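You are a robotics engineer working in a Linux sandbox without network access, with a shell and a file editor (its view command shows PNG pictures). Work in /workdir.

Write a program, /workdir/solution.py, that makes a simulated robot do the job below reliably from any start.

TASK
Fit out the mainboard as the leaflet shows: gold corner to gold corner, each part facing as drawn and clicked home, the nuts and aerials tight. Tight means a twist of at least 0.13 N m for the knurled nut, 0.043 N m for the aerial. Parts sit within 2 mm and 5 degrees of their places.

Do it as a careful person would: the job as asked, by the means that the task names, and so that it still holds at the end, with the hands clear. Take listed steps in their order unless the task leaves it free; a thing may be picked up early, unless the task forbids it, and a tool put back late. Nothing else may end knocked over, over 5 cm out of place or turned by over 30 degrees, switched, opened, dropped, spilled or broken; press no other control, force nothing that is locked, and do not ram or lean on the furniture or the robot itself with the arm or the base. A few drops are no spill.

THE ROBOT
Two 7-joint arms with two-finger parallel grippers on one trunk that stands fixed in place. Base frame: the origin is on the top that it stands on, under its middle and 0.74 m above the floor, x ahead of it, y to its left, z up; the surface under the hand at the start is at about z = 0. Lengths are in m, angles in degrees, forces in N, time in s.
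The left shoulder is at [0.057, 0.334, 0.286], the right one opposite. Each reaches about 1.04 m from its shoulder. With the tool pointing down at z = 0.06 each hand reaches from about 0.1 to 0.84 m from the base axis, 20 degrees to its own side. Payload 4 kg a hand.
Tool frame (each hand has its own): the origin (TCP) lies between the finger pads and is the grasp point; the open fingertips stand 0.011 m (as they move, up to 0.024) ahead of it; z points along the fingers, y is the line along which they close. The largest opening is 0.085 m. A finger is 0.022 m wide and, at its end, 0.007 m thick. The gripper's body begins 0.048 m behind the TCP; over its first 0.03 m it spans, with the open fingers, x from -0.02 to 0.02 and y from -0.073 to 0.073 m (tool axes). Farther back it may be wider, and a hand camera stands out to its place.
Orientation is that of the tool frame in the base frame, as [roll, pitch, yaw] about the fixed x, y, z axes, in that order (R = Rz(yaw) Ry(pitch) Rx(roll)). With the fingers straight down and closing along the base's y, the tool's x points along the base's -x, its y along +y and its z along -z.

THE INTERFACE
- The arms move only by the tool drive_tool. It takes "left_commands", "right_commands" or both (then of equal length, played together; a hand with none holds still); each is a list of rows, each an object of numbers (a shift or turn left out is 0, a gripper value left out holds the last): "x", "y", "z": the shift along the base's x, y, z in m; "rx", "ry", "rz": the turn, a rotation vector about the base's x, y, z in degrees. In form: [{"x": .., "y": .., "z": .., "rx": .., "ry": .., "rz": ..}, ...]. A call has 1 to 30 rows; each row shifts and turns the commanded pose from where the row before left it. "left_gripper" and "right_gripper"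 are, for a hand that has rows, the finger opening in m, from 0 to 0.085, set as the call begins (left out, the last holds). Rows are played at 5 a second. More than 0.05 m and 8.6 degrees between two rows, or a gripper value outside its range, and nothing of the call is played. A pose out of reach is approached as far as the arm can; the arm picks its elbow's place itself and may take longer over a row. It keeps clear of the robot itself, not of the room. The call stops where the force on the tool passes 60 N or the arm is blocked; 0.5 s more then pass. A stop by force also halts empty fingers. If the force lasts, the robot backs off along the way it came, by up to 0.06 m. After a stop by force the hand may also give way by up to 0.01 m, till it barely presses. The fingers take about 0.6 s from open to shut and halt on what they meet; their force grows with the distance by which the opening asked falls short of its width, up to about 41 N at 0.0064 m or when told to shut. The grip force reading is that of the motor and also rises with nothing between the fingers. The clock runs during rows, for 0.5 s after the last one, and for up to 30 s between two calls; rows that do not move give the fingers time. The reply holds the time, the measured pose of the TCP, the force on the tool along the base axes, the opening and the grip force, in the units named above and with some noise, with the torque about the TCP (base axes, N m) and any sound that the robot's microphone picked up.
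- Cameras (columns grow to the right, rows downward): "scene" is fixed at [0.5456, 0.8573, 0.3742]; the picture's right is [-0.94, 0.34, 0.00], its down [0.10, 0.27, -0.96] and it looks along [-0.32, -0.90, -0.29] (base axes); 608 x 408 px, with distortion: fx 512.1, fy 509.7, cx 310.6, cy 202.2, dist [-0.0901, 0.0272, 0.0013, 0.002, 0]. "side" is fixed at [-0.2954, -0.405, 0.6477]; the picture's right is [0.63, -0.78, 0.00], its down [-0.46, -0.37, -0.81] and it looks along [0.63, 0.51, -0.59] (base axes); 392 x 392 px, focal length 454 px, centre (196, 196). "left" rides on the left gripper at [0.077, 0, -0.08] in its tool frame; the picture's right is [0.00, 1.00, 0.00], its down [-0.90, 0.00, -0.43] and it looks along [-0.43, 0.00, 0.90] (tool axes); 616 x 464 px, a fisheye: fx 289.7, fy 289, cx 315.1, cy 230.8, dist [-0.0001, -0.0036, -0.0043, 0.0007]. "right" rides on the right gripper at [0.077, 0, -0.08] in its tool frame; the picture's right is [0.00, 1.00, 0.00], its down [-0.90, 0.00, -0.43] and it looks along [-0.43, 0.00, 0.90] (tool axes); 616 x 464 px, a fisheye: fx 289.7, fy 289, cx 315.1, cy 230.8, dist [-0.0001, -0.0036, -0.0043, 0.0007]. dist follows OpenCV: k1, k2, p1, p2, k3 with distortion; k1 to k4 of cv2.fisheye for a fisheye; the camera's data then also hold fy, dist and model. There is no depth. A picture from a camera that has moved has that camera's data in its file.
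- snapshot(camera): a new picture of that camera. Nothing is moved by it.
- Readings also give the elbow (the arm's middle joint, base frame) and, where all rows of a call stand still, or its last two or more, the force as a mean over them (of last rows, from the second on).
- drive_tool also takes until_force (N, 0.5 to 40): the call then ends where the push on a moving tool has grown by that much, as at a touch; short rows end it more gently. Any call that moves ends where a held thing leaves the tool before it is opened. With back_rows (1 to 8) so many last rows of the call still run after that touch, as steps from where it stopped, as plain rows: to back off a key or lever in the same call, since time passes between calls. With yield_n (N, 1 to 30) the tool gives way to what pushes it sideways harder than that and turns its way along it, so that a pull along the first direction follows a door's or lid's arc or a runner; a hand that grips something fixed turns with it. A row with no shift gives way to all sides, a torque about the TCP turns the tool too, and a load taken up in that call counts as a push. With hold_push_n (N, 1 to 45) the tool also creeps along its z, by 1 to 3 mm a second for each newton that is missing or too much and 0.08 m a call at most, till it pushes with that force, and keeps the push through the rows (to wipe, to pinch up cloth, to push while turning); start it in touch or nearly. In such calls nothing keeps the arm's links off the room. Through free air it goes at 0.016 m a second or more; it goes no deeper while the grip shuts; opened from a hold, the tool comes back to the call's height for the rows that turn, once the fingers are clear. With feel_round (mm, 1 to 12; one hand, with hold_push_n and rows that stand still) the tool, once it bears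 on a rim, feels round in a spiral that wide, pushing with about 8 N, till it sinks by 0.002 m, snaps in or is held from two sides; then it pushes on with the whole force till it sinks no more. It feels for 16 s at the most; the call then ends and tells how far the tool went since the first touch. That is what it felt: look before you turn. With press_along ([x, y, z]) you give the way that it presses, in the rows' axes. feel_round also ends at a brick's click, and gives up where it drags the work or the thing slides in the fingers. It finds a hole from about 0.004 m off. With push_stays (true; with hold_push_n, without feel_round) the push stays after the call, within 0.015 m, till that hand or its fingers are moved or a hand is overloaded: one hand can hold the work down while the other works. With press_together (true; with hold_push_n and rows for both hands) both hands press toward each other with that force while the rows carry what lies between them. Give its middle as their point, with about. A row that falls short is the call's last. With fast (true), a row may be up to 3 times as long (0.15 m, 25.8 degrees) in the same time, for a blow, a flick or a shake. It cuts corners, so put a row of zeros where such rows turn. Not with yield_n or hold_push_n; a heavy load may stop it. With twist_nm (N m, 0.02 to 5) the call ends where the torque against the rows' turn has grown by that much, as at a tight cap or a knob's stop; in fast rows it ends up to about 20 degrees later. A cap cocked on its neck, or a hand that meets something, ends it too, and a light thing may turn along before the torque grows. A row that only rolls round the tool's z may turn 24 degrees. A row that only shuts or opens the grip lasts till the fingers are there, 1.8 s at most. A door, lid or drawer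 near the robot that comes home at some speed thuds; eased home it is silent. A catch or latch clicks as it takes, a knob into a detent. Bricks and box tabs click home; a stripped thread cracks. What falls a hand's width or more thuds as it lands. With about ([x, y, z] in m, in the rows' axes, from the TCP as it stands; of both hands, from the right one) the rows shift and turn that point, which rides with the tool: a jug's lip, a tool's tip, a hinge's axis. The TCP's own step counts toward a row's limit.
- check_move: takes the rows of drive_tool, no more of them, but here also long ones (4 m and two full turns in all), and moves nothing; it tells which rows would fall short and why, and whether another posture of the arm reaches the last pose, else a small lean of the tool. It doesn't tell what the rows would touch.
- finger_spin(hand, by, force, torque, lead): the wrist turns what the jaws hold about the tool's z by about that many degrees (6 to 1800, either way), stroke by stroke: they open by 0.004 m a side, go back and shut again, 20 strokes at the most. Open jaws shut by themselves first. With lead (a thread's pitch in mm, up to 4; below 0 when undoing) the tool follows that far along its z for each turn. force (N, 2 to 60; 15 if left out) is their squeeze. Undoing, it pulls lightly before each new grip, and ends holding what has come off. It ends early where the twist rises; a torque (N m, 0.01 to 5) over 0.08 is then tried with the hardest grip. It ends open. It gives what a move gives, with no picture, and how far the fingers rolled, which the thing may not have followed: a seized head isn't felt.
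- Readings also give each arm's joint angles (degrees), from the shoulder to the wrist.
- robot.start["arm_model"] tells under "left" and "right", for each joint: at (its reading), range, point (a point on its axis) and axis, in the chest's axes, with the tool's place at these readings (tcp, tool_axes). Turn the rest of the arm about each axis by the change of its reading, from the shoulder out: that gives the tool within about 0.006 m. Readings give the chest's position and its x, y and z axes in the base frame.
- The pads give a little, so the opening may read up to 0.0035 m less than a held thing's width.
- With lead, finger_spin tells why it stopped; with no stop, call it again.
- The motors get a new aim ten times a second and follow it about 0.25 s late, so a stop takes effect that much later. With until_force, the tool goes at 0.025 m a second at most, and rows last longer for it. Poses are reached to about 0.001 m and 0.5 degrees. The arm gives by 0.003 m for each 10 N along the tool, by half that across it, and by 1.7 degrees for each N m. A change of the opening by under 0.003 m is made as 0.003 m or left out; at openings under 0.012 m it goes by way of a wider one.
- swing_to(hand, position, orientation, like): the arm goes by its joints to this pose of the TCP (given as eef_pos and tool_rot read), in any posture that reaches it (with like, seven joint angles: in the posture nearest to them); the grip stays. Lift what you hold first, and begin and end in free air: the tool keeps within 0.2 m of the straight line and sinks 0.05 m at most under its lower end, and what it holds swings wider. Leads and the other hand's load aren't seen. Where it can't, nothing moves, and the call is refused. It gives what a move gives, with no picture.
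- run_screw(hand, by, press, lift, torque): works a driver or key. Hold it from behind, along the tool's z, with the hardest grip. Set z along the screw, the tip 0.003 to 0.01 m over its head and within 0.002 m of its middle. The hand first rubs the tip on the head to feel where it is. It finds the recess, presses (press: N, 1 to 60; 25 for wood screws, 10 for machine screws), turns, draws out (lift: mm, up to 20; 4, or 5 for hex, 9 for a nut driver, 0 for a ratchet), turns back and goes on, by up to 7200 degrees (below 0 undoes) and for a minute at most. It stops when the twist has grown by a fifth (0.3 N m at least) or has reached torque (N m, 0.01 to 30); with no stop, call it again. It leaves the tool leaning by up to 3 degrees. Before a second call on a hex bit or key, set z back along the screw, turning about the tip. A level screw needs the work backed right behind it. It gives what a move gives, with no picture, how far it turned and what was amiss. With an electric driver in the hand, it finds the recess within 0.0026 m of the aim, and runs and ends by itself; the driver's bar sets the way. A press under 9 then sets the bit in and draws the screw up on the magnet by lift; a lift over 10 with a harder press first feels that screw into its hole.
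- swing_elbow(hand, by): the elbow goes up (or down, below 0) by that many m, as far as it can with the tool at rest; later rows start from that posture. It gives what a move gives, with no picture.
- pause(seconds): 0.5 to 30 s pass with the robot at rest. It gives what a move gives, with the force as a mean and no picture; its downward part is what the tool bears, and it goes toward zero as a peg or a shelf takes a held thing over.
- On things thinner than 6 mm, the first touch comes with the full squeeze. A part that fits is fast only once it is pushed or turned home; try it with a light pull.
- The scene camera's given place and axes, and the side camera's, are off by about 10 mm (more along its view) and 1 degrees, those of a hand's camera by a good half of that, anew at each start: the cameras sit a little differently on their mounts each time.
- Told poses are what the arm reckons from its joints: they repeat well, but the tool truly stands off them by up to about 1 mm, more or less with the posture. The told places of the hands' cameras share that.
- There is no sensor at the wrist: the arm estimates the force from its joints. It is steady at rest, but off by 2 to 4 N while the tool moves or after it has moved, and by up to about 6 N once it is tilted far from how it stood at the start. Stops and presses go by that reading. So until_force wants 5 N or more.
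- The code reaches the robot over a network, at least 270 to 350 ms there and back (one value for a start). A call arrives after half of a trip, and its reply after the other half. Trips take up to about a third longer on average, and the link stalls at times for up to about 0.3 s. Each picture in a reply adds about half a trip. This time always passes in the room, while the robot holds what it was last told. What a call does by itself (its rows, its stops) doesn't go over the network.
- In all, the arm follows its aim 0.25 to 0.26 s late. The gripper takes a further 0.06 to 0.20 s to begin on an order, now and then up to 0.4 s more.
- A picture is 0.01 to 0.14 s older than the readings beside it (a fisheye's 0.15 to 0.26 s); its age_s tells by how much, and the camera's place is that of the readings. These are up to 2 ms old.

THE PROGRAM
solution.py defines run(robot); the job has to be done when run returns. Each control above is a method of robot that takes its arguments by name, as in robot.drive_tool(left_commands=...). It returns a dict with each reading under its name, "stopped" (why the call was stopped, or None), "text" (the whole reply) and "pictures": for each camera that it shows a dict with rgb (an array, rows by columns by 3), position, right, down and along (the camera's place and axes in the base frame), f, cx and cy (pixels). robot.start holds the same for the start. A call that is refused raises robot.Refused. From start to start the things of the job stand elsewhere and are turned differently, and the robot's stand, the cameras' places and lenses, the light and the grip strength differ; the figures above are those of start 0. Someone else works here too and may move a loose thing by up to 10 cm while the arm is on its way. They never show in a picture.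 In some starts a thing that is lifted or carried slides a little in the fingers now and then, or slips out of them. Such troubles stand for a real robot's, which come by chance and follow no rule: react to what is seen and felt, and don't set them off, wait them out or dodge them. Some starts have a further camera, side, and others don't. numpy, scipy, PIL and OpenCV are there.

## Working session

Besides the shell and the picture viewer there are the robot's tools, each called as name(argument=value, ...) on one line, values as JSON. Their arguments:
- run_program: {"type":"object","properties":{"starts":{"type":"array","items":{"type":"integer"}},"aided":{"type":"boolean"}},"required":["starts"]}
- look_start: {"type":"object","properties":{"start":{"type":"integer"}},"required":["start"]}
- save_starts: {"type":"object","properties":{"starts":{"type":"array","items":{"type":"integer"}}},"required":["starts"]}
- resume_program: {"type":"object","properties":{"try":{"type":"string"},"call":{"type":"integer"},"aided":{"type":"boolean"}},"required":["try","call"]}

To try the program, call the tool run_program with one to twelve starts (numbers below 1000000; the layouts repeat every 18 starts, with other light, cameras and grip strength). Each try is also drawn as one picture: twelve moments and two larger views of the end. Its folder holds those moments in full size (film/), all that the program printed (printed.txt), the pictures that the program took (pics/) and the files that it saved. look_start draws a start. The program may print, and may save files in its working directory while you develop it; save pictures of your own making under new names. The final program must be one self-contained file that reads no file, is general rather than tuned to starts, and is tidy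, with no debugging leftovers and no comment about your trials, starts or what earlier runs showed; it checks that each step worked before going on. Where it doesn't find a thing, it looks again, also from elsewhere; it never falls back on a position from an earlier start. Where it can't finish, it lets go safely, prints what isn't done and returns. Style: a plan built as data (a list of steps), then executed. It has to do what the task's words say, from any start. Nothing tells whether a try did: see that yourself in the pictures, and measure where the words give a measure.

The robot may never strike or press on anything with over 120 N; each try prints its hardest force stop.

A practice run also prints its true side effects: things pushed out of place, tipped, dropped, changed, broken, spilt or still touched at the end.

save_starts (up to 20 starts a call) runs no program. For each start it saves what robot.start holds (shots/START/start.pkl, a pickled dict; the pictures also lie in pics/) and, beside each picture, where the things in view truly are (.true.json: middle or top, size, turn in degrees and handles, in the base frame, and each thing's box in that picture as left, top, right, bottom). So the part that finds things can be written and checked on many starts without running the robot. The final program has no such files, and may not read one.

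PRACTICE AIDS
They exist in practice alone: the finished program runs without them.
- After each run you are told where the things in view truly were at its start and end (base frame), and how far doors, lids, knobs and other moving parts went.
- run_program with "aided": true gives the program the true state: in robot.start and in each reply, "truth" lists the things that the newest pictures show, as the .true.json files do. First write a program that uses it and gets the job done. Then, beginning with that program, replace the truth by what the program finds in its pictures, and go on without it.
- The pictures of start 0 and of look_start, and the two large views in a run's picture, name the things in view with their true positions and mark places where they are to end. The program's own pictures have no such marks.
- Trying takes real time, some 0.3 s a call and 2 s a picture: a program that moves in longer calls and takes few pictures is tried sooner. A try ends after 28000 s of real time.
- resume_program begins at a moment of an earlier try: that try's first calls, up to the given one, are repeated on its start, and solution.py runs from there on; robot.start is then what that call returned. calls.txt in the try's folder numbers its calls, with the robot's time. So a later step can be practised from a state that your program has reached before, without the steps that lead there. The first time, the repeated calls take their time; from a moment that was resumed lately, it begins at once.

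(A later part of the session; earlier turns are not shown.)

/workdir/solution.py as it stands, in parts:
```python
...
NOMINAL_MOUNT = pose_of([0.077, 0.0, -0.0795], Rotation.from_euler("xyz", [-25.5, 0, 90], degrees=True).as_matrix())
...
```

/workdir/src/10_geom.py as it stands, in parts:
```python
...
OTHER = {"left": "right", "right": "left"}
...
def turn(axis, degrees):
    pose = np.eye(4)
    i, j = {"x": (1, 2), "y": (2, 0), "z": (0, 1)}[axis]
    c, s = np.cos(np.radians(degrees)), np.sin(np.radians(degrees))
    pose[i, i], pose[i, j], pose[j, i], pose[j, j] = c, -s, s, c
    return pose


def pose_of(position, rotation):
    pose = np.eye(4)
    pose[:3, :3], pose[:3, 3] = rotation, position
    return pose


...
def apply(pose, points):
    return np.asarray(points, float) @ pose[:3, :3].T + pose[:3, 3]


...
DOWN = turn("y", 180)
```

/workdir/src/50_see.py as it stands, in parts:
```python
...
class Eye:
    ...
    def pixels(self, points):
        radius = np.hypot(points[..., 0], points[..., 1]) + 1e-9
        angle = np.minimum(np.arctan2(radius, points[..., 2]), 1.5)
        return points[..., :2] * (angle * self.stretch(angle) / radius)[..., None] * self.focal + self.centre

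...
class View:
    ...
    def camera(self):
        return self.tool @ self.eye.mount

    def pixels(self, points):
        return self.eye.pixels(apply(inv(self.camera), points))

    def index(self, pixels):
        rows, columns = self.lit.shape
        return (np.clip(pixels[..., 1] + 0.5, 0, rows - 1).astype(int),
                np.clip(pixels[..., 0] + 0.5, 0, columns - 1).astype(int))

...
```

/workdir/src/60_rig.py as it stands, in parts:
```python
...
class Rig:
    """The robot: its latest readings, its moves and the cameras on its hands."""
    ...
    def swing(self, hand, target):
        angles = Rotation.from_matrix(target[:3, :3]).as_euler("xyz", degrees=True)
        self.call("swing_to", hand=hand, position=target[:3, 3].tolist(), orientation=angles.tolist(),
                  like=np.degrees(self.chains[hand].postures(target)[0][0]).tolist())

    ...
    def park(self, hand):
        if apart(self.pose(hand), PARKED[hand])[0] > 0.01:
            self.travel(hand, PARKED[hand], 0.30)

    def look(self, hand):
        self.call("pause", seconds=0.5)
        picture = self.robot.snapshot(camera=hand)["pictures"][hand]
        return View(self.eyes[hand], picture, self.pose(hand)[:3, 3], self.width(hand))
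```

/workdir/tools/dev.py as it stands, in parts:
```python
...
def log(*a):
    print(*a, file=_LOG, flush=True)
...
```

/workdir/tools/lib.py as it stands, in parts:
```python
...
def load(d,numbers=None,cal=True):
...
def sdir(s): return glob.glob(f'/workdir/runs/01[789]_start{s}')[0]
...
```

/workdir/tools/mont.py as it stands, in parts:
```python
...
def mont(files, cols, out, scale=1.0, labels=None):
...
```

```bash
cd /workdir; cat src/50_see.py src/55_find.py
```

```text
# ---------------------------------------------------------------- pictures

NOMINAL_MOUNT = pose_of([0.077, 0.0, -0.0795], Rotation.from_euler("xyz", [-25.5, 0, 90], degrees=True).as_matrix())


def likeness(tints, colours):
    """How well pixels (lightness and chroma) match colours, from 0 to 1."""
    matches = []
    for band in range(2):
        a0, b0, a1, b1, width, dark, light, weight = np.moveaxis(COLOUR_TABLE[colours, band], -1, 0)
        a, b, da, db = tints[..., 1] - a0, tints[..., 2] - b0, a1 - a0, b1 - b0
        along = np.clip((a * da + b * db) / (da * da + db * db), 0, 1)
        shade = np.maximum(np.maximum(dark - tints[..., 0], tints[..., 0] - light), 0) / 0.2
        matches.append(weight * np.exp(-0.5 * (((a - along * da) ** 2 + (b - along * db) ** 2) / width ** 2 + shade ** 2)))
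    return np.maximum(*matches)


def without_glare(tints):
    """Give the colours back the depth that the lamp's sheen takes from the wood around them."""
    small = cv2.resize(tints, None, fx=0.25, fy=0.25, interpolation=cv2.INTER_AREA)
    pallor = small[..., 1:] @ NEUTRAL / (NEUTRAL @ NEUTRAL)
    wooden = np.linalg.norm(small[..., 1:] - pallor[..., None] * NEUTRAL, axis=2) < 0.04
    wooden &= (pallor < 0.62) & (small[..., 0] > -0.3)
    wooden = cv2.erode(wooden.astype(np.float32), np.ones((3, 3)))
    sheen = cv2.GaussianBlur(wooden * pallor, (0, 0), 6) / (cv2.GaussianBlur(wooden, (0, 0), 6) + 0.03)
    sheen = cv2.resize(np.clip(sheen, 0, 0.5), tints.shape[1::-1])
    return np.dstack([tints[..., 0], NEUTRAL + (tints[..., 1:] - NEUTRAL) / (1 - sheen[..., None])])


def log_channels(rgb, blur, floor):
    logs = np.log(cv2.GaussianBlur(rgb.astype(np.float32), (0, 0), blur) + floor)
    return np.dstack([logs.mean(2), logs[..., 0] - logs[..., 1], logs[..., 1] - logs[..., 2]])


class Eye:
    """A hand's camera: its lens, how it sits on the gripper, and how it shows the table's wood."""

    def __init__(self, picture):
        self.focal = np.float32([picture["f"], picture["fy"]])
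        self.centre = np.float32([picture["cx"], picture["cy"]])
        self.bend = [float(k) for k in picture["dist"]]
        self.mount = NOMINAL_MOUNT
        self.casts = []

    def stretch(self, angle):
        square = angle * angle
        return 1 + square * (self.bend[0] + square * (self.bend[1] + square * (self.bend[2] + square * self.bend[3])))

    def pixels(self, points):
        radius = np.hypot(points[..., 0], points[..., 1]) + 1e-9
        angle = np.minimum(np.arctan2(radius, points[..., 2]), 1.5)
        return points[..., :2] * (angle * self.stretch(angle) / radius)[..., None] * self.focal + self.centre

    def rays(self, pixels):
        flat = (pixels - self.centre) / self.focal
        radius = angle = np.linalg.norm(flat, axis=-1) + 1e-9
        for _ in range(4):
            angle = radius / self.stretch(angle)
        return np.concatenate([flat * (np.sin(angle) / radius)[..., None], np.cos(angle)[..., None]], -1)

    def wood_in(self, channels):
        """The wood's lightness in this picture and its chroma in this camera."""
        samples = channels[20:380:4, 70:550:4].reshape(-1, 3)
        samples = samples[samples[:, 0] > np.percentile(samples[:, 0], 30)]
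        chroma = np.array([0.17, 0.31])
        for width in (0.08, 0.06, 0.04, 0.03, 0.03, 0.03):
            weights = np.exp(-0.5 * ((samples[:, 1:] - chroma) ** 2).sum(1) / width ** 2) + 1e-9
            chroma = weights @ samples[:, 1:] / weights.sum()
        self.casts.append([*chroma, weights.mean()])
        casts = np.array(self.casts)
        return np.r_[weights @ samples[:, 0] / weights.sum(), np.average(casts[:, :2], 0, casts[:, 2] ** 2)]


class View:
    """One picture, with the pose and opening of the hand that took it."""

    def __init__(self, eye, picture, tcp, opening):
        axes = Rotation.from_matrix(np.array([picture["right"], picture["down"], picture["along"]]).T).as_matrix()
        self.eye = eye
        self.tool = pose_of(tcp, axes @ NOMINAL_MOUNT[:3, :3].T)
        self.fingers = gripper(self.tool, opening, with_camera=False)
        self.tones = log_channels(picture["rgb"], 0.7, 22)
        channels = log_channels(picture["rgb"], 0.8, 5)
        self.tints = without_glare(channels - eye.wood_in(channels).astype(np.float32))
        rows, columns = self.tints.shape[:2]
        grid = np.dstack(np.meshgrid(np.arange(columns), np.arange(rows)))
        self.lit = np.linalg.norm(grid - eye.centre, axis=2) < 1.02 * eye.focal[0]
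        self.lit[:5] = self.lit[-5:] = self.lit[:, :5] = self.lit[:, -5:] = False
        coarse = grid[4::8, 4::8]
        hidden = self.fingers.shape.hides(eye.mount[:3, 3], apply(eye.mount, eye.rays(coarse.reshape(-1, 2))))
        hidden = cv2.dilate(hidden.reshape(coarse.shape[:2]).astype(np.uint8), np.ones((3, 3), np.uint8))
        self.clear = self.lit & (cv2.resize(hidden, (columns, rows), interpolation=cv2.INTER_NEAREST) == 0)

    @cached_property
    def maps(self):
        """For each colour how well each pixel matches it, somewhat blurred."""
        maps = [cv2.GaussianBlur(likeness(self.tints, colour), (0, 0), 0.8) for colour in range(len(COLOURS))]
        return (255 * np.array(maps)).astype(np.uint8)

    @property
    def camera(self):
        return self.tool @ self.eye.mount

    def pixels(self, points):
        return self.eye.pixels(apply(inv(self.camera), points))

    def index(self, pixels):
        rows, columns = self.lit.shape
        return (np.clip(pixels[..., 1] + 0.5, 0, rows - 1).astype(int),
                np.clip(pixels[..., 0] + 0.5, 0, columns - 1).astype(int))

    def shows(self, points, bodies):
        """Which points are in the picture with neither the fingers nor one of the bodies before them."""
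        eye = self.camera[:3, 3]
        seen = self.lit[self.index(self.pixels(points))]
        sight = unit(eye - points)
        ends = points + 0.6 * MM * sight
        for body in (self.fingers, *bodies):
            near = seen & (np.linalg.norm(np.cross(sight, middle_of(body) - eye), axis=1) < body.shape.radius)
            if near.any():
                back = inv(body.pose)
                seen[near] = ~body.shape.hides(apply(back, eye), apply(back, ends[near]))
        return seen

    def covered_by(self, bodies):
        """The pixels that the bodies take up."""
        mask = np.zeros(self.lit.shape, np.uint8)
        for shape, pose in bodies:
            for block in shape.blocks:
                between = (block[:, None] + block[None]).reshape(-1, 3) / 2 if len(block) <= 8 else block
                cv2.fillConvexPoly(mask, cv2.convexHull(np.int32(np.rint(self.pixels(apply(pose, between))))), 1)
        return mask > 0

    def without(self, bodies):
        """The same view, with what the bodies take up left out."""
        view = copy.copy(self)
        view.maps, view.clear = self.maps, self.clear & ~self.covered_by(bodies)
        return view


# ---------------------------------------------------------------- fitting a shape to pictures

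Fit = namedtuple("Fit", "pose score outline colour spread")


def edge_candidates(view, body, others, reach):
    """For each edge sample in sight: where it is, how it moves in the picture, and the picture's edges nearby."""
    edges, turned = body.shape.edges, body.pose[:3, :3].T
    points = apply(body.pose, edges.points)
    sight = unit(view.camera[:3, 3] - points)
    first, second = edges.first @ turned, edges.second @ turned
    facing = np.c_[(first * sight).sum(1), (second * sight).sum(1)]
    contour = facing.min(1) <= 0
    rows = np.flatnonzero((facing.max(1) > 0) & (contour | ((first * second).sum(1) < 0.5)))
    rows = rows[view.shows(points[rows], [body, *others])]
    if not len(rows):
        return None
    points, contour = points[rows], contour[rows]
    pixels = view.pixels(points)
    motion = np.stack([view.pixels(points + step) - pixels for step in np.eye(3) * 1e-5], 2) / 1e-5
    along = np.einsum("nij,nj->ni", motion, edges.tangents[rows] @ turned)
    weights = np.linalg.norm(along, axis=1) / np.linalg.norm(motion, axis=(1, 2)) * np.where(contour, 1.4, 0.6)
    along = unit(along)
    across = along[:, ::-1] * [1, -1]
    across *= np.sign(np.einsum("ni,nij,nj->n", across, motion, (first + second)[rows]) + 1e-9)[:, None]
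    steps = np.arange(-reach - 2, reach + 2.1, 0.5)
    line = (pixels[:, None] + across[:, None] * steps[:, None]).astype(np.float32)
    profiles = [cv2.remap(view.tones, line + np.float32(k * along[:, None]), None, cv2.INTER_LINEAR) for k in (-1.5, 0, 1.5)]
    slope = np.linalg.norm(gaussian_filter1d(sum(profiles) / 3, 1.2, axis=1, order=1) * 2, axis=2)
    askew = np.linalg.norm(profiles[2] - profiles[0], axis=2)[:, 4:-4] / 3
    before, here, after = slope[:, 3:-5], slope[:, 4:-4], slope[:, 5:-3]
    offsets = steps[4:-4] + np.clip(0.25 * (before - after) / np.minimum(before + after - 2 * here, -1e-9), -0.3, 0.3)
    match = likeness(view.tints[view.index(line)], edges.colours[rows][:, None])
    backing = 0.3 + 0.7 * match[:, :-8] * np.where(contour[:, None], 1 - 0.4 * match[:, 8:], 1)
    strength = ((here >= before) & (here > after)) * here ** 2 / (here ** 2 + 0.035 ** 2 + 4 * askew ** 2) * backing
    return points, np.einsum("ni,nij->nj", across, motion), offsets, strength, weights


def gather_edges(views, body, others, reach):
    found = [edge_candidates(view, body, others, reach) for view in views]
    found = [group for group in found if group]
    return [np.concatenate(column) for column in zip(*found)] if found else None


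def colour_agreement(views, body, others):
    """How much of the skin in sight shows its colour; small marks count for more than their area."""
    skin, hits, areas = body.shape.skin, np.zeros(len(COLOURS)), np.zeros(len(COLOURS))
    points, normals = apply(body.pose, skin.points), skin.normals @ body.pose[:3, :3].T
    for view in views:
        facing = (normals * unit(view.camera[:3, 3] - points)).sum(1)
        rows = np.flatnonzero(facing > 0.15)
        rows = rows[::1 + len(rows) // 900]
        rows = rows[view.shows(points[rows], [body, *others])]
        match = likeness(view.tints[view.index(view.pixels(points[rows]))], skin.colours[rows])
        hits += np.bincount(skin.colours[rows], facing[rows] * match, len(COLOURS))
        areas += np.bincount(skin.colours[rows], facing[rows], len(COLOURS))
    if not areas.any():
        return 0.0
    return np.exp(np.average(np.log(0.1 + 0.9 * hits / (areas + 1e-9)), weights=np.sqrt(areas)))


def refine(body, views, slack, others=(), reaches=(5, 3), frame=None):
    """Move a body till its edges lie on the pictures' edges.

    slack is how far it may well be off: three shifts (mm) and three turns (degrees) in the axes of frame,
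    by default the base's axes at the body's middle."""
    frame = shift(*middle_of(body)) if frame is None else frame
    prior = np.diag(1 / np.r_[np.multiply(slack[:3], MM), np.radians(slack[3:])] ** 2)
    twist, pose = np.zeros(6), body.pose
    for reach in reaches:
        found = gather_edges(views, Body(body.shape, pose), others, reach)
        if found is None:
            return Fit(body.pose, 0.0, 0.0, 0.0, np.array(slack, float))
        points, gradients, offsets, strength, weights = found
        gradients = gradients @ frame[:3, :3]
        jacobian = np.c_[gradients, np.cross(apply(inv(frame), points) - twist[:3], gradients)]
        step = np.zeros(6)
        for width in np.geomspace(0.7 * reach, 0.7, 7):
            misses = offsets - (jacobian @ step)[:, None]
            votes = strength * np.exp(-0.5 * (misses / width) ** 2)
            votes *= (weights / (votes.sum(1) + 0.25))[:, None]
            information = (jacobian.T * votes.sum(1)) @ jacobian / 2 + prior
            step += np.linalg.solve(information, jacobian.T @ (votes * misses).sum(1) / 2 - prior @ (twist + step))
        twist += step
        pose = frame @ twist_pose(twist) @ inv(frame) @ body.pose
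    support = (strength * np.exp(-0.5 * (offsets - (jacobian @ step)[:, None]) ** 2 / 0.9 ** 2)).max(1)
    outline = weights @ support / (weights.sum() + 2)
    colour = colour_agreement(views, Body(body.shape, pose), others)
    spread = np.sqrt(np.diag(np.linalg.inv(information))) / np.repeat([MM, np.radians(1)], 3)
    return Fit(pose, np.sqrt(outline * colour), outline, colour, spread)


# ---------------------------------------------------------------- searching for a shape

CHANCE = np.random.default_rng(0)
Sighting = namedtuple("Sighting", "rank fit rest")


def view_weights(views, points, count):
    """For each point, weights for the few views that show it largest."""
    weights = np.array([view.clear[view.index(view.pixels(points))]
                        / np.linalg.norm(points - view.camera[:3, 3], axis=1) ** 2 for view in views])
    return np.where(weights >= np.sort(weights, 0)[-min(count, len(views))], weights, 0)


def best_views(views, point, count):
    return [view for view, weight in zip(views, view_weights(views, point[None], count)[:, 0]) if weight > 0]


def glance_at(view, shape, poses, samples):
    local = (inv(view.camera) @ poses).astype(np.float32)
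    rotations, offsets = local[:, None, :3, :3], local[:, None, None, :3, 3]
    nearest = ((-(offsets @ rotations)[:, 0, 0] - shape.middle) @ DIRECTIONS.T).argmax(1)
    points, colours = (table[nearest, :, :samples] for table in shape.sketches)
    rows, columns = view.index(view.eye.pixels(points @ rotations.transpose(0, 1, 3, 2) + offsets))
    seen, matches = view.clear[rows, columns], view.maps[colours, rows, columns] / np.float32(255)
    matches[:, 1] = (1 - matches[:, 1]) * (0.3 + view.maps[WOOD, rows[:, 1], columns[:, 1]] * np.float32(0.7 / 255))
    return ((seen * matches).sum(2) / (0.85 * seen.sum(2) + 0.15 * samples)).prod(1)


def glance(shape, poses, views, count=4, samples=64):
    """A quick score for many poses at once: the skin shows its colours, and at the outline the wood begins."""
    weights = view_weights(views, poses[:, :3, :3] @ shape.middle + poses[:, :3, 3], count)
    scores = np.zeros(len(poses))
    for view, weight in zip(views, weights):
        if weight.any():
            scores[weight > 0] += weight[weight > 0] * glance_at(view, shape, poses[weight > 0], samples)
    return scores / (weights.sum(0) + 1)


def proposals(shape, rest, views, centre, radius):
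    """Likely poses for a shape that stands in a rest within a radius of a place."""
    step, middle = 1.3 * shape.halo, apply(rest, shape.middle)
    lever = np.linalg.norm(apply(rest, shape.corners)[:, :2] - middle[:2], axis=1).max()
    spots = np.mgrid[-radius:radius:step, -radius:radius:step].reshape(2, -1).T
    spots = spots[np.linalg.norm(spots, axis=1) < radius] + centre[:2]
    spots = np.c_[spots, np.full(len(spots), middle[2])]
    weights, colours = view_weights(views, spots, 4), np.unique(shape.skin.colours)
    matches = [view.maps[colours].max(0)[view.index(view.pixels(spots))] for view in views]
    spots = spots[(weights * matches).sum(0) > 90 * (weights.sum(0) + 1)]
    if not len(spots):
        return np.zeros((0, 4, 4))
    found = []
    for yaw in np.linspace(0, 360, int(4.5 * lever / step), endpoint=False):
        poses = np.tile(turn("z", yaw) @ shift(*-middle) @ rest, (len(spots), 1, 1))
        poses[:, :3, 3] += spots
        found.append(poses[np.argsort(-glance(shape, poses, views, 2, 16))[:60]])
    return np.concatenate(found)


def distinct(shape, poses, scores, count):
    """The best poses, each well away from the better ones."""
    middles, chosen, scores = poses[:, :3, :3] @ shape.middle + poses[:, :3, 3], [], scores.copy()
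    while len(chosen) < count and scores.max() > 0:
        chosen.append(scores.argmax())
        scores[np.linalg.norm(middles - middles[chosen[-1]], axis=1) < min(0.025, shape.radius)] = 0
    return poses[chosen]


def polish(body, views, slack):
    """Climb to the best quick score by ever smaller random steps; slack as for refine."""
    shape, pose = body
    for scale in (1.0, 0.7, 0.45, 0.3, 0.2):
        steps = CHANCE.normal(size=(120, 6)) * np.r_[np.multiply(slack[:3], MM), np.radians(slack[3:])] * scale
        steps[0] = 0
        moves, middle = np.tile(np.eye(4), (len(steps), 1, 1)), apply(pose, shape.middle)
        moves[:, :3, :3], moves[:, :3, 3] = Rotation.from_rotvec(steps[:, 3:]).as_matrix(), middle + steps[:, :3]
        poses = moves @ shift(*-middle) @ pose
        pose = poses[glance(shape, poses, views).argmax()]
    return pose


def look_alikes(body):
    """The poses in which a body's bounding box fills the same room, the same side up."""
    shape, pose = body
    up = np.abs(pose[2, :3]).argmax()
    first, second = np.delete(shape.size, up)
    return [pose @ shift(*shape.middle) @ turn("xyz"[up], angle) @ shift(*-shape.middle)
            for angle in range(0, 360, 90 if abs(first - second) < 0.3 * max(first, second) else 180)]


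def search(rests, views, centre, radius, others=(), play=(2.0, 2.0)):
    """Sightings of a thing near a place, best first; play is how far (mm, degrees) it may be from its rests."""
    open_views, sightings = [view.without(others) for view in views], []
    for rest in rests:
        shape = rest.shape
        slack = (shape.halo / MM, shape.halo / MM, play[0], play[1], play[1], np.degrees(shape.halo / shape.radius))
        poses = proposals(shape, rest.pose, open_views, centre, radius)
        for pose in distinct(shape, poses, glance(shape, poses, open_views), 6) if len(poses) else ():
            chosen = best_views(views, apply(pose, shape.middle), 4)
            starts = [polish(Body(shape, alike), open_views, slack) for alike in look_alikes(Body(shape, pose))]
            fit = max((refine(Body(shape, start), chosen, slack, others) for start in starts), key=lambda fit: fit.score)
            sightings.append(Sighting(np.sqrt(fit.score * glance(shape, fit.pose[None], open_views)[0]), fit, rest))
    return sorted(sightings, key=lambda sighting: -sighting.rank)


def calibrate(eye, views, board):
    """Find how a camera sits on its hand from views of the board; gives the board's fit in them."""
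    marks = BOARD.edges.points[::40]
    for slack, reaches in (((12, 12, 12, 2, 2, 2), (9, 6, 4, 3)), ((2, 2, 2, 0.5, 0.5, 0.5), (3, 2))):
        sightings = []
        for view in views:
            seen = view.clear[view.index(view.pixels(apply(board, marks)))]
            if seen.mean() > 0.7:
                start = polish(Body(BOARD, board), [view], (8, 8, 5, 0, 0, 2)) if slack[0] > 5 else board
                fit = refine(Body(BOARD, start), [view], slack, reaches=reaches)
                sightings.append((fit.score, view, marks[seen], view.pixels(apply(fit.pose, marks[seen]))))
        sightings = [sighting for sighting in sightings if sighting[0] > 0.75 * max(each[0] for each in sightings)]
        if len(sightings) < 3:
            raise Trouble("too few good views of the board")
        flat = shift(*board[:2, 3]) @ turn("z", yaw_of(board))

        def misses(x):
            mount, pose = NOMINAL_MOUNT @ twist_pose(x[:6]), flat @ twist_pose(x[6:])
            errors = [(eye.pixels(apply(inv(view.tool @ mount) @ pose, points)) - pixels).ravel()
                      for _, view, points, pixels in sightings]
            return np.concatenate([*errors, x[:6] / 0.005, x[8:11] / [0.0002, 0.0005, 0.0005]])

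        solution = least_squares(misses, np.zeros(12), loss="soft_l1", x_scale=0.01).x
        eye.mount, board = NOMINAL_MOUNT @ twist_pose(solution[:6]), flat @ twist_pose(solution[6:])
    return refine(Body(BOARD, board), [sighting[1] for sighting in sightings], (1, 1, 1, 0.3, 0.3, 0.3), reaches=(2,))
```

```bash
cd /workdir; cat src/60_rig.py tools/dev.py tools/lib.py tools/mk.sh tmp/e7.py; cat tmp/both.sh
```

```text
# ---------------------------------------------------------------- moving the arms

SAFE_HEIGHT = 0.19
STILL = {"x": 0.0}
PARKED = {"left": shift(0.30, 0.56, 0.36) @ turn("z", 220) @ DOWN, "right": shift(0.30, -0.56, 0.36) @ turn("z", 140) @ DOWN}


def line(start, end, winding=0, step=0.045, angle=8.0):
    """Poses that lead from start to end; winding adds whole turns (degrees) about the upright."""
    quaternion = Rotation.from_matrix(end[:3, :3] @ start[:3, :3].T).as_quat()
    spin = (np.degrees(2 * np.arctan2(quaternion[2], quaternion[3])) + 180) % 360 - 180 + winding
    lean = pose_twist(inv(start) @ turn("z", -spin) @ end) * [0, 0, 0, 1, 1, 1]
    way = end[:3, 3] - start[:3, 3]
    count = int(np.ceil(max(np.linalg.norm(way) / step, (abs(spin) + np.degrees(np.linalg.norm(lean))) / angle, 0.01)))
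    return [pose_of(start[:3, 3] + part * way, (turn("z", part * spin) @ start @ twist_pose(part * lean))[:3, :3])
            for part in np.arange(1, count + 1) / count]


def rows_through(poses):
    steps = [np.r_[b[:3, 3] - a[:3, 3], np.degrees(pose_twist(b @ inv(a))[3:])] for a, b in zip(poses, poses[1:])]
    return [dict(zip(("x", "y", "z", "rx", "ry", "rz"), step.tolist())) for step in steps]


def at_least(pose, height):
    return raised(pose, max(0.0, height - pose[2, 3]))


def over_the_top(start, end, height, winding, **pace):
    up, over = at_least(start, height), at_least(end, height)
    return line(start, up, **pace) + line(up, over, winding, **pace) + line(over, end, **pace)


class Rig:
    """The robot: its latest readings, its moves and the cameras on its hands."""

    def __init__(self, robot):
        self.robot = robot
        self.reading = robot.start
        self.chains = {hand: Chain(robot.start, hand) for hand in HANDS}
        self.eyes = {hand: Eye(robot.start["pictures"][hand]) for hand in HANDS}

    def pose(self, hand):
        return tool_pose(self.reading, hand)

    def width(self, hand):
        return self.reading[hand + "_gripper_width"]

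    def joints(self, hand):
        return np.radians(self.reading[hand + "_joint angles"])

    def call(self, control, **arguments):
        try:
            self.reading = getattr(self.robot, control)(**arguments)
        except self.robot.Refused as refusal:
            raise Trouble(f"{control} was refused: {refusal}") from refusal
        return self.reading

    def drive(self, hand, rows, **options):
        for first in range(0, len(rows), 30):
            if self.call("drive_tool", **{hand + "_commands": rows[first:first + 30]}, **options)["stopped"]:
                break
        return self.reading

    def grip(self, hand, opening):
        return self.drive(hand, [STILL], **{hand + "_gripper": float(np.clip(opening, 0, 0.085))})

    def move(self, hand, target, step=0.03, **options):
        start = self.pose(hand)
        return self.drive(hand, rows_through([start, *line(start, target, step=step)]) + [STILL], **options)

    def settle(self, hand, target):
        """Take out what the joints' friction leaves of a move."""
        for _ in range(4):
            distance, angle = apart(self.pose(hand), target)
            if distance < 0.4 * MM and angle < 0.4:
                break
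            self.move(hand, target)

    def route(self, hand, start, joints, end, height):
        """Which way round to turn on the way to a pose, and the posture that this ends in."""
        chain, options = self.chains[hand], []
        for winding in (0, 360, -360):
            poses = over_the_top(start, end, height, winding, step=0.2, angle=35)
            if len(poses) < 18:
                posture = chain.follow(joints, poses)
                options.append((min(chain.strain(posture[None])[0], 50) + 0.02 * len(poses), winding, posture))
        return min(options, key=lambda option: option[0])[1:]

    def can_visit(self, hand, stations, height=SAFE_HEIGHT):
        """Whether the arm can go to these poses one after the other without meeting the robot or a stop."""
        poses, joints = [self.pose(hand)], self.joints(hand)
        for station in stations:
            winding, joints = self.route(hand, poses[-1], joints, station, height)
            poses += over_the_top(poses[-1], station, height, winding, step=0.6, angle=80)
        try:
            return "fall short" not in self.robot.check_move(**{hand + "_commands": rows_through(poses)})["text"]
        except self.robot.Refused:
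            return False

    def swing(self, hand, target):
        angles = Rotation.from_matrix(target[:3, :3]).as_euler("xyz", degrees=True)
        self.call("swing_to", hand=hand, position=target[:3, 3].tolist(), orientation=angles.tolist(),
                  like=np.degrees(self.chains[hand].postures(target)[0][0]).tolist())

    def travel(self, hand, target, height=SAFE_HEIGHT):
        """Up, across and down to a pose in free air."""
        start = self.pose(hand)
        winding, _ = self.route(hand, start, self.joints(hand), target, height)
        if self.drive(hand, rows_through([start, *over_the_top(start, target, height, winding)]))["stopped"]:
            raise Trouble(f"the {hand} arm was stopped on its way: {self.reading['stopped']}")
        distance, angle = apart(self.pose(hand), target)
        if distance > 5 * MM or angle > 3:
            raise Trouble(f"the {hand} arm fell short by {distance / MM:.0f} mm and {angle:.0f} degrees")

    def park(self, hand):
        if apart(self.pose(hand), PARKED[hand])[0] > 0.01:
            self.travel(hand, PARKED[hand], 0.30)

    def look(self, hand):
        self.call("pause", seconds=0.5)
        picture = self.robot.snapshot(camera=hand)["pictures"][hand]
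        return View(self.eyes[hand], picture, self.pose(hand)[:3, 3], self.width(hand))


# ================= development harness
import pickle as _pk, time as _time
np.set_printoptions(precision=2, suppress=True, linewidth=190)
_LOG = open('log.txt', 'a')
_N = [0]
def log(*a):
    print(*a, file=_LOG, flush=True)
_look = Rig.look
def _dev_look(self, hand):
    self.call("pause", seconds=0.5)
    reply = self.robot.snapshot(camera=hand); picture = reply["pictures"][hand]
    view = View(self.eyes[hand], picture, self.pose(hand)[:3, 3], self.width(hand))
    view.number = _N[0]; _N[0] += 1
    _pk.dump(dict(pic=picture, hand=hand, truth=reply.get('truth'), mount=self.eyes[hand].mount, rd={k: v for k, v in self.reading.items() if k not in ('pictures', 'truth')}), open(f'v{view.number:03d}.pkl', 'wb'))
    log(f'  look {view.number} {hand}')
    return view
Rig.look = _dev_look
_call = Rig.call
def _dev_call(self, control, **a):
    r = _call(self, control, **a)
    hand = a.get('hand') or next((h for h in HANDS if h + '_commands' in a), None)
    if hand:
        t = [l[:170] for l in r["text"].split("\n") if not l.startswith(("left_", "right_", "chest", "clock", "truth")) and "joints allow" not in l]
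        opts = {k: v for k, v in a.items() if 'commands' not in k and k not in ('hand', 'position', 'orientation', 'like')}
        log(f"    {r['clock']:.0f} {control[:5]} {hand[0]} n{len(a.get(hand + '_commands', ()))} {opts or ''} p{(np.array(r[hand + '_eef_pos']) * 1000).round(1)} q{np.round(r[hand + '_joint angles']).astype(int)} Fz{r[hand + '_contact_force'][2]} w{r[hand + '_gripper_width'] * 1000:.1f}", '|'.join(t).replace("the force on the tool changed by as much as was asked; the commanded pose now lies on the row's line, as far along as the tool got", "UF"))
    return r
Rig.call = _dev_call
import glob,pickle,sys,time
sys.path.insert(0,'/workdir/tools')
from mont import mont
for _f in sorted(glob.glob('/workdir/src/*.py')): exec(compile(open(_f).read(),_f,'exec'))
np.set_printoptions(precision=2,suppress=True,linewidth=190)
CAL8={'right':np.array([-2.8315,-4.7833,-2.6204,-4.4176,6.6179,2.6875])/1000,'left':np.array([5.2659,3.846,10.6876,-0.6184,8.8816,-4.9653])/1000}
OFF8={'right':np.array([1.448,-1.018,-.334])/1000,'left':np.array([.154,.53,.03])/1000}
B8=shift(0.317,-0.003)@turn('z',-93.03)@shift_mm(-0.6,-0.15)
_eyes={}
def view8(f,h):
    d=pickle.load(open('/workdir/runs/'+f+'.pkl','rb')); pic=d['pic']; rd=d['rd']
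    if h not in _eyes: _eyes[h]=Eye(pic); _eyes[h].mount=NOMINAL_MOUNT@twist_pose(CAL8[h])
    if h+'_eef_pos' in rd: p=rd[h+'_eef_pos']; w=rd[h+'_gripper_width']
    else: p=np.array(pic['position'])-OFF8[h]-np.array([pic['right'],pic['down'],pic['along']]).T@NOMINAL_MOUNT[:3,:3].T@NOMINAL_MOUNT[:3,3]; w=.085
    v=View(_eyes[h],pic,p,w); v.rgb=pic['rgb']; v.rd=rd; return v
def draw(v,bodies,others=(),size=None,at=None,zoom=2,gam=0.75,cols=((0,255,0),(255,0,255),(0,255,255),(255,255,0))):
    im=(255*(v.rgb[...,::-1]/255)**gam).astype(np.uint8); H,W=im.shape[:2]
    if size is None: x0,y0,w,h=0,0,W,H
    else:
        c=v.pixels(middle_of(bodies[0]) if at is None else np.array(at)); w,h=size if hasattr(size,'__len__') else (size,size)
        x0=int(np.clip(c[0]-w/2,0,W-w)); y0=int(np.clip(c[1]-h/2,0,H-h))
    im=cv2.resize(im[y0:y0+h,x0:x0+w],None,fx=zoom,fy=zoom,interpolation=cv2.INTER_CUBIC)
    for k,b in enumerate(bodies):
        keep=v.fingers
        if b is v.fingers: v.fingers=Body(b.shape,shift(9,9,9))
        e=edge_candidates(v,b,[o for o in [*bodies,*others] if o is not b],2); v.fingers=keep
        if e is None: continue
        for p in (v.pixels(e[0])-[x0,y0]+.5)*zoom-.5: cv2.circle(im,(int(round(p[0]*8)),int(round(p[1]*8))),7,cols[k%len(cols)],-1,cv2.LINE_AA,3)
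    return im
from truth import truth
import os
def rundir(s): return sorted(glob.glob(f'/workdir/runs/*_start{s}'))[-1]
def load(d,numbers=None,cal=True):
    "views of a run folder; mounts from cal file if there"
    eyes={}; out=[]
    files=sorted(glob.glob(d+'/v*.pkl')) if numbers is None else [f'{d}/v{n:03d}.pkl' for n in numbers]
    for f in files:
        r=pickle.load(open(f,'rb')); h=r['hand']
        if h not in eyes: eyes[h]=Eye(r['pic'])
        eyes[h].mount=r['mount']
        v=View(eyes[h],r['pic'],r['rd'][h+'_eef_pos'],r['rd'][h+'_gripper_width']); v.rgb=r['pic']['rgb']; v.rd=r['rd']; v.hand=h; v.truth=r['truth']; v.number=int(f[-7:-4]); out.append(v)
    if cal and os.path.exists(d+'/cal.pkl'):
        c=pickle.load(open(d+'/cal.pkl','rb'))
        for h in eyes: eyes[h].mount=c[h][0]
    return out
def sdir(s): return glob.glob(f'/workdir/runs/01[789]_start{s}')[0]
def tw(T): return pose_twist(T)*np.repeat([1000,180/np.pi],3)
SH={'processor':'PROCESSOR','heat sink':'HEAT_SINK','knurled nut':'NUT','small fan':'FAN','memory module':'MEMORY','power module':'POWER_MODULE','graphics card':'CARD','boot stick':'STICK','solid-state drive':'DRIVE','aerial':'AERIAL'}
def true_bodies(s,things=None):
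    out=[]
    for t in things or truth(s%18):
        if t['name'] not in SH: continue
        S=globals()[SH[t['name']]]; c=np.array(t['centre'])
        if t['tilt']<45: R=[turn('z',t['yaw'])]
        elif S is NUT: R=[turn('z',t['yaw']+a)@turn('y',90) for a in (0,90,180,270)]
        else: R=[turn('z',t['yaw']+a)@turn('y',90) for a in (0,90,180,270)]
        out.append((t['name'],[Body(S,shift(*c)@r@shift(*-S.middle)) for r in R]))
    return out
KN={'processor':'processor','heat sink':'heat sink','knurled nut':'knurled nut','small fan':'fan','memory module':'memory module','power module':'power module','graphics card':'graphics card','boot stick':'boot stick','solid-state drive':'drive','aerial':'aerial'}
#!/bin/bash
cd /workdir; cat src/*.py tools/dev.py "$@" > solution.py; python3 -c "import ast;ast.parse(open('solution.py').read())" && wc -l solution.py
def run(robot):
    rig=Rig(robot)
    tr=[t for t in robot.start['truth'] if 'stand' in t['name']][0]; c=np.array([*tr['centre'][:2],0.02])
    for hand in HANDS:
        rig.park(hand)
    for hand in HANDS:
        sg=1 if hand=='left' else -1
        S=[shift(0.43,0.36*sg,0.25)@turn('z',180)@DOWN, shift(0.26,0.25*sg,0.25)@turn('z',180-25*sg)@DOWN, shift(0.45,0.08*sg,0.25)@turn('z',180-60*sg)@DOWN]
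        head=np.degrees(np.arctan2(c[1]-0.334*sg,c[0]-0.057))+180
        for yaw,pitch,roll in ((-80,0,0),(-25,-20,0),(25,0,20),(80,0,0)):
            R=turn('z',head+yaw)@DOWN@turn('y',pitch)@turn('x',roll*sg)
            cam=R@NOMINAL_MOUNT
            aim=cam[:3,:3]@unit([0,-0.2,1])
            S.append(pose_of(c-0.27*aim-cam[:3,3],R[:3,:3]))
        for k,T in enumerate(S):
            t=_time.process_time(); ok=rig.can_visit(hand,[T]); q,st=rig.chains[hand].postures(T)
            log(hand,k,ok,T[:3,3],np.degrees(q[0]).round(),st,round(_time.process_time()-t,2))
            if not ok: print('no',hand,k); continue
            try: rig.travel(hand,T)
            except Trouble as e: print(hand,k,e)
            rig.look(hand)
        rig.park(hand)
export OMP_NUM_THREADS=1 OPENBLAS_NUM_THREADS=1; cd /workdir
python3 tmp/t9.py tmp/ra.pkl $(seq 18 26) & python3 tmp/t9.py tmp/rb.pkl $(seq 27 35); wait; python3 tmp/t10.py
```

```bash
cd /workdir; cat tmp/t9.py tmp/t10.py tmp/t11.py tmp/t6.py tmp/t4.py tools/truth.py tools/pk.py tools/mont.py; cat tools/exp2.py
```

```text
exec(open('/workdir/tools/lib.py').read())
PO=pickle.load(open('tmp/poses.pkl','rb')); res={}
ORDER=['graphics card','memory module','drive','aerial','boot stick','processor','fan','heat sink','power module','knurled nut']
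only=os.environ.get('K')
for s in map(int,sys.argv[2:]):
    d=sdir(s); V=load(d); known=[Body(BOARD,pickle.load(open(d+'/cal.pkl','rb'))['left'][1])]
    for name in ORDER:
        K=KINDS[name]; T=[P for n,P in PO[s] if KN[n]==name]; t0=time.time()
        def hold(P): return [Body(r.holder,shift(*P[:2,3])@turn('z',yaw_of(P))@r.pose) for r in K.rests if r.holder and P[2,2]>0.9]
        if not only or any(o in name for o in only.split(',')):
            fits=search(K.rests,V,np.array([0.3,0.05]),0.55,known)
            rows=[]
            for rank,f,_ in fits:
                m=apply(f.pose,K.shape.middle); e=min((np.linalg.norm(m-apply(P,K.shape.middle)),i) for i,P in enumerate(T)); P=T[e[1]]
                ang=min(apart(f.pose,P@turn('z',a))[1] for a in (K.turns if len(K.turns)<6 else range(0,360,2)))
                if name=='power module': ang=np.degrees(np.arccos(np.clip(-f.pose[2,0],-1,1)))
                rows.append((rank,f.score,f.colour,e[0]*1000,ang,e[1],*m))
            res[s,name]=(np.array(rows).reshape(-1,9),len(T),time.time()-t0)
        for P in T: known+=[Body(K.shape,P),*hold(P)]
pickle.dump(res,open(sys.argv[1],'wb'))
import pickle,numpy as np
np.set_printoptions(precision=2,suppress=True,linewidth=200)
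R={**pickle.load(open('tmp/ra.pkl','rb')),**pickle.load(open('tmp/rb.pkl','rb'))}
for name in dict.fromkeys(k[1] for k in R):
    tr=[];fa=[];fl=[];err=[];tm=[];bad=[]
    for (s,n),(r,cnt,t) in sorted(R.items()):
        if n!=name: continue
        good=(r[:,3]<5)&(r[:,4]<15); ts=[r[good&(r[:,5]==i)][:,0].max(initial=0) for i in range(cnt)]
        f=r[r[:,3]>20][:,0].max(initial=0); l=r[~good&(r[:,3]<=20)][:,0].max(initial=0); tr+=ts; fa.append(f); fl.append(l); tm.append(t)
        if good.any(): err.append(r[good][0,3:5])
        if min(ts)<max(f,l)+0.08: bad.append((s,np.round(ts,2).tolist(),round(float(f),2),round(float(l),2),r[~good][0,6:9].round(2).tolist() if (~good).any() else ''))
    print(f'{name:14s} true',np.percentile(tr,[0,10,50]),'false',np.percentile(fa,[50,100]),'near-wrong',np.percentile(fl,[50,100]),'err',np.max(err,0),'t',round(np.mean(tm),1))
    for b in bad[:8]: print('     ',b)
exec(open('/workdir/tools/lib.py').read())
PO=pickle.load(open('tmp/poses.pkl','rb')); ims=[]
for a in sys.argv[1:]:
    s,n=a.split(':'); s=int(s); d=sdir(s); V=load(d); known=[Body(BOARD,pickle.load(open(d+'/cal.pkl','rb'))['left'][1])]
    name,P=[x for x in PO[s] if n in x[0]][0]; K=KINDS[KN[name]]; S=K.shape; m=apply(P,S.middle)
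    O=[v.without(known) for v in V]; w=view_weights(O,m[None],4)[:,0]
    print(a,'true glance',glance(S,P[None],O),[(i,round(float(w[i])),round(float(glance_at(O[i],S,P[None],1)[0]),2),round(float(glance_at(O[i],S,P[None],.2)[0]),2)) for i in np.flatnonzero(w)])
    ps=np.concatenate([proposals(S,r,O,np.array([.3,.05]),.55) for r in K.rests(False)]); sc=glance(S,ps,O); e=np.linalg.norm(ps[:,:3,:3]@S.middle+ps[:,:3,3]-m,axis=1)
    print('  n',len(ps),'near',(e<.01).sum(),sc[e<.01].max(initial=0),'best',sc.max(), 'fit',np.array(refine(Body(S,P),best_views(V,m,4),(2,2,2,2,2,2),known)[1:4]))
    i=np.argmax(w); v=O[i]; c=v.pixels(m).astype(int); r=int(max(35,S.radius*330/np.linalg.norm(v.camera[:3,3]-m))); sl=np.s_[max(0,c[1]-r):c[1]+r,max(0,c[0]-r):c[0]+r]
    col=np.bincount(S.skin.colours).argmax()
    for im in (v.rgb[...,::-1],v.maps[col],v.maps[WOOD]*v.clear): ims.append(cv2.resize(im[sl],(200,200)))
mont(ims,6,'tmp/m.png')
exec(open('/workdir/tools/lib.py').read())
PO=pickle.load(open('tmp/poses.pkl','rb')); ims=[]
for a in sys.argv[1:]:
    s,n,k,sz=a.split(':'); s=int(s); V=load(sdir(s)); name,P=[x for x in PO[s] if n in x[0]][0]; b=Body(globals()[SH[name]],P)
    for v in [best_views(V,middle_of(b),9)[int(i)] for i in k]: ims.append(draw(v,[b],size=int(sz),zoom=260/int(sz)))
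mont(ims,5,'tmp/m.png')
exec(open('/workdir/tools/lib.py').read())
for s in map(int,sys.argv[1:]):
    d=sdir(s); V=load(d,cal=False); t=[t for t in truth(s%18) if 'stand' in t['name']][0]; T=shift(*t['centre'][:2])@turn('z',t['yaw']); out={}
    for h in HANDS:
        vs=[v for v in V if v.hand==h]; t0=time.time()
        f=search(BOARD,[np.eye(4)],vs[:3],(0.3,0),0.4,play=(5,1)); t1=time.time()
        c=calibrate(vs[0].eye,vs,f[0].pose); out[h]=(vs[0].eye.mount,c.pose)
        print(s,h[0],np.array([x.score for x in f[:2]]),tw(inv(T)@f[0].pose)[[0,1,5]].round(),'cal',round(c.score,2),tw(inv(T)@c.pose),'m',tw(inv(NOMINAL_MOUNT)@vs[0].eye.mount).round(1),round(t1-t0,1),round(time.time()-t1,1))
    pickle.dump(out,open(d+'/cal.pkl','wb'))
import json,glob
def truth(s):
    T={}
    for f in glob.glob(f'/workdir/shots/{s}/pics/*.true.json'):
        for t in json.load(open(f))['things']:
            T[(t['name'],tuple(t['centre']))]=t
    return [T[k] for k in sorted(T)]
import sys,pickle,cv2,numpy as np
sys.path.insert(0,'/workdir/tools')
from mont import mont
"usage: pk.py run cols scale crop(x0,y0,x1,y1|-) names..."
run,cols,sc,crop=sys.argv[1:5]
ims=[pickle.load(open(f'{run}/{n}.pkl','rb'))['pic']['rgb'][...,::-1] for n in sys.argv[5:]]
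if crop!='-':
    a,b,c,d=map(int,crop.split(',')); ims=[i[b:d,a:c] for i in ims]
ims=[(255*(i/255)**0.75).astype(np.uint8) for i in ims]
mont(ims,int(cols),'/workdir/tmp/m.png',float(sc),sys.argv[5:])
import sys, cv2, numpy as np
def mont(files, cols, out, scale=1.0, labels=None):
    ims=[cv2.imread(f) if isinstance(f,str) else f for f in files]
    ims=[cv2.resize(i,None,fx=scale,fy=scale,interpolation=cv2.INTER_CUBIC if scale>1 else cv2.INTER_AREA) for i in ims]
    h=max(i.shape[0] for i in ims); w=max(i.shape[1] for i in ims)
    rows=(len(ims)+cols-1)//cols
    M=np.zeros((rows*h,cols*w,3),np.uint8)
    for k,i in enumerate(ims):
        if i.ndim==2: i=cv2.cvtColor(i,cv2.COLOR_GRAY2BGR)
        i=i.copy()
        if labels: cv2.putText(i,str(labels[k]),(4,16),0,0.55,(0,255,255),2)
        M[k//cols*h:k//cols*h+i.shape[0],k%cols*w:k%cols*w+i.shape[1]]=i
    cv2.imwrite(out,M)
if __name__=='__main__':
    mont(sys.argv[4:],int(sys.argv[1]),sys.argv[2],float(sys.argv[3]))
B8=shift(0.317,-0.003)@turn('z',-93.03)@shift_mm(-0.6,-0.15)
def tip(w): return 11+np.sqrt(57.5**2-(w/2-5.7)**2)-44
class Y(X):
    def __init__(s,robot):
        s.r=robot; s.last=robot.start
        st=pickle.load(open('/workdir/shots/8/start.pkl','rb')) if 'arm_model' not in robot.start else robot.start
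        s.ch={h:Chain(st,h) for h in HANDS}
        if 'left_eef_pos' not in s.last: s.wait()
    def park(s,h):
        sg=1 if h=='left' else -1
        P=shift(0.35,0.33*sg,0.33)@turn('z',60*sg)@DOWN
        if apart(s.pose(h),P)[0]>0.02: s.swing(h,P)
    def rel(s,h,d,n=1,rest=0,**kw):
        s.last=s.r.drive_tool(**{h+'_commands':[dict(x=d[0]/n/1000,y=d[1]/n/1000,z=d[2]/n/1000)]*n+[dict(x=0.0)]*rest},**kw); return s.last
    def say(s,h,tag,ref=None):
        r=s.last; e=''
        if ref is not None:
            p=s.pose(h); e=f"err {(p[:3,3]-ref[:3,3])*1000} {np.degrees(pose_twist(p@inv(ref))[3:])}"
        t=[l.replace("the force on the tool changed by as much as was asked; the commanded pose now lies on the row's line, as far along as the tool got","UF") for l in r["text"].split("\n") if not l.startswith(("left_","right_","chest","clock","truth")) and "joints allow" not in l]
        print(tag,r['clock'],e,'F',r[h+'_contact_force'],'M',r[h+'_moment'],'w',r[h+'_gripper_width'],' | '.join(t)[:400])
    def choose(s,h,P,T,gs):
        best=None
        for g in gs:
            a=s.ch[h].postures([raised(P@g,0.1),P@g]); b=s.ch[h].postures([raised(T@g,0.1),T@g])
            if a and b and (best is None or a[0][0]+b[0][0]<best[0]): best=(a[0][0]+b[0][0],g)
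        return best[1]
    def pick(s,h,G,w,n):
        s.park(OTHER[h]); U=raised(G,0.2-G[2,3])
        s.swing(h,U,[G]); s.grip(h,w); s.go(h,raised(G,0.03),rest=2); s.go(h,G,step=0.01,rest=2,until_force=8); s.say(h,n+' at',G)
        s.grip(h,0.0); s.say(h,'shut',G); G=s.pose(h); s.rel(h,[0,0,30],6); s.go(h,U); return G
    def over(s,h,G,n,hover=0.025):
        s.swing(h,raised(G,0.21-G[2,3]),[G]); H=raised(G,hover); s.go(h,H,rest=2)
        for _ in range(3):
            if np.linalg.norm((s.pose(h)[:3,3]-H[:3,3])[:2])<0.0004: break
            s.go(h,H,rest=2)
        s.say(h,n+' over',H); s.snap(h,n+'_over')
    def push(s,h,G,n,hover=25,f=25):
        s.rel(h,[0,0,-hover-4],15,until_force=6); s.say(h,'touch',G); s.snap(h,n+'_touch')
        s.rel(h,[0,0,0],10,hold_push_n=f); s.say(h,'push',G); s.snap(h,n+'_push')
    def leave(s,h,G,n,w):
        s.grip(h,w); s.say(h,'open',G); s.rel(h,[0,0,40],4); s.snap(h,n+'_left'); s.rel(h,[0,0,80],3)
def top(z,yaws,x=0,y=0): return [shift_mm(x,y,z)@turn('z',a)@DOWN for a in yaws]
def path(A,Bp,extra):
    "poses from A to B: tilt change by slerp, spin about base z by the chosen way"
    d=Rotation.from_matrix(Bp[:3,:3]@A[:3,:3].T).as_quat()
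    spin=np.degrees(2*np.arctan2(d[2],d[3])); spin=(spin+180)%360-180+extra
    rest=pose_twist(inv(A)@turn('z',-spin)@Bp)[3:]
    n=int(np.ceil(max(np.linalg.norm(Bp[:3,3]-A[:3,3])/0.045,np.hypot(spin,np.degrees(np.linalg.norm(rest)))/8,1)))
    return [pose_of(A[:3,3]+(Bp[:3,3]-A[:3,3])*k/n,(turn('z',spin*k/n)@A@twist_pose(np.r_[0,0,0,rest*k/n]))[:3,:3]) for k in range(n+1)]
def rows_of(P):
    return [dict(zip(['x','y','z','rx','ry','rz'],[float(v) for v in np.r_[b[:3,3]-a[:3,3],np.degrees(pose_twist(b@inv(a))[3:])]])) for a,b in zip(P,P[1:])]
def travel(s,h,T,then=()):
    best=[]
    for extra in (0,360,-360):
        P=path(s.pose(h),T,extra)
        if len(P)>48: continue
        q=np.radians([s.last[h+'_joint angles']]); 
        for p in P[1:]: q,ok=s.ch[h].solve(p,q,4)
        best.append((s.ch[h].strain(q)[0]+0.002*len(P),extra,P,q))
    c,extra,P,q=min(best,key=lambda a:a[0]); R=rows_of(P)
    ck=s.r.check_move(**{h+'_commands':rows_of(P[::max(1,len(P)//12)])})
    for i in range(0,len(R),30): s.last=s.r.drive_tool(**{h+'_commands':R[i:i+30]})
    print('travel',extra,round(c,2),np.degrees(q[0]).round(),s.last[h+'_joint angles'],np.array(apart(s.pose(h),T))*[1000,1],{k:v for k,v in ck.items() if k!='truth'})
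Y.swing=travel
def park(s,h):
    sg=1 if h=='left' else -1
    P=shift(0.33,0.55*sg,0.36)@turn('z',30*sg)@DOWN
    if apart(s.pose(h),P)[0]>0.02: s.go(h,raised(s.pose(h),0.33-s.pose(h)[2,3])); s.swing(h,P)
Y.park=park
_p=print
def travel_quiet(s,h,T,then=()):
    globals()['print']=lambda *a,**k:None
    try: travel(s,h,T)
    finally: globals()['print']=_p
Y.swing=travel_quiet
def say(s,h,tag,ref=None):
    r=s.last; e=''
    if ref is not None: e=f"{((s.pose(h)[:3,3]-ref[:3,3])*1000).round(1)}"
    t=[l[:150].replace("the force on the tool changed by as much as was asked; the commanded pose now lies on the row","UF") for l in r["text"].split("\n") if not l.startswith(("left_","right_","chest","clock","truth")) and "joints allow" not in l]
    print(tag,e,'Fz',r[h+'_contact_force'][2],'w',r[h+'_gripper_width'],r[h+'_finger_force'],'|'.join(t))
Y.say=say
```

View /workdir/start0/pics/000_scene.png

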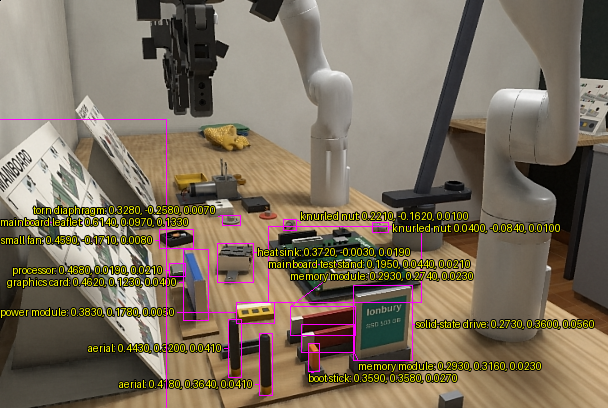

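```bash
cd /workdir; cat > tmp/r1.py <<'E'
exec(open('/workdir/tools/lib.py').read())
ims=[]
for s in range(18,36):
    d=sdir(s); V=load(d); B=pickle.load(open(d+'/cal.pkl','rb'))['left'][1]
    X,Y=np.meshgrid(np.arange(-135,135,0.8),np.arange(95,-95,-0.8)); P=apply(B,np.dstack([X,Y,X*0+22]).reshape(-1,3)/1000)
    c=apply(B,[0,0,.02]); v=max(V,key=lambda v:(v.camera[2,3]-c[2])/np.linalg.norm(v.camera[:3,3]-c)**2.5*v.clear[v.index(v.pixels(P[::97]))].mean()**2)
    px=v.pixels(P).reshape(*X.shape,2).astype(np.float32)
    ims.append((255*(cv2.remap(v.rgb[...,::-1].copy(),px,None,cv2.INTER_CUBIC)/255)**.7).astype(np.uint8))
mont(ims,5,'tmp/m.png',1.0,list(range(18,36)))
E
python3 tmp/r1.py
cat > tmp/e8.py <<'E'
def run(robot):
    rig=Rig(robot)
    tr=[t for t in robot.start['truth'] if 'mainboard leaflet' in t['name']][0]; c=np.array(tr['centre']); log(tr)
    hand='left' if c[1]>0 else 'right'
    rig.park(OTHER[hand])
    R=turn('z',180)@DOWN@turn('y',35)
    R=max([turn('z',a)@DOWN@turn('y',p) for a in (0,180) for p in (-80,-60,-40,-30,30,40,60,80)],key=lambda R:(R@NOMINAL_MOUNT)[:3,2]@[0.866,0,-0.5]+0.2*(R[2,0]>0))
    cam=R@NOMINAL_MOUNT
    T=pose_of(c-0.27*np.array([0.866,0,-0.5])-cam[:3,3],R[:3,:3]); log(T)
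    rig.swing(hand,T); rig.look(hand)
E
bash tools/mk.sh tmp/e8.py
```

```text
1026 solution.py
```

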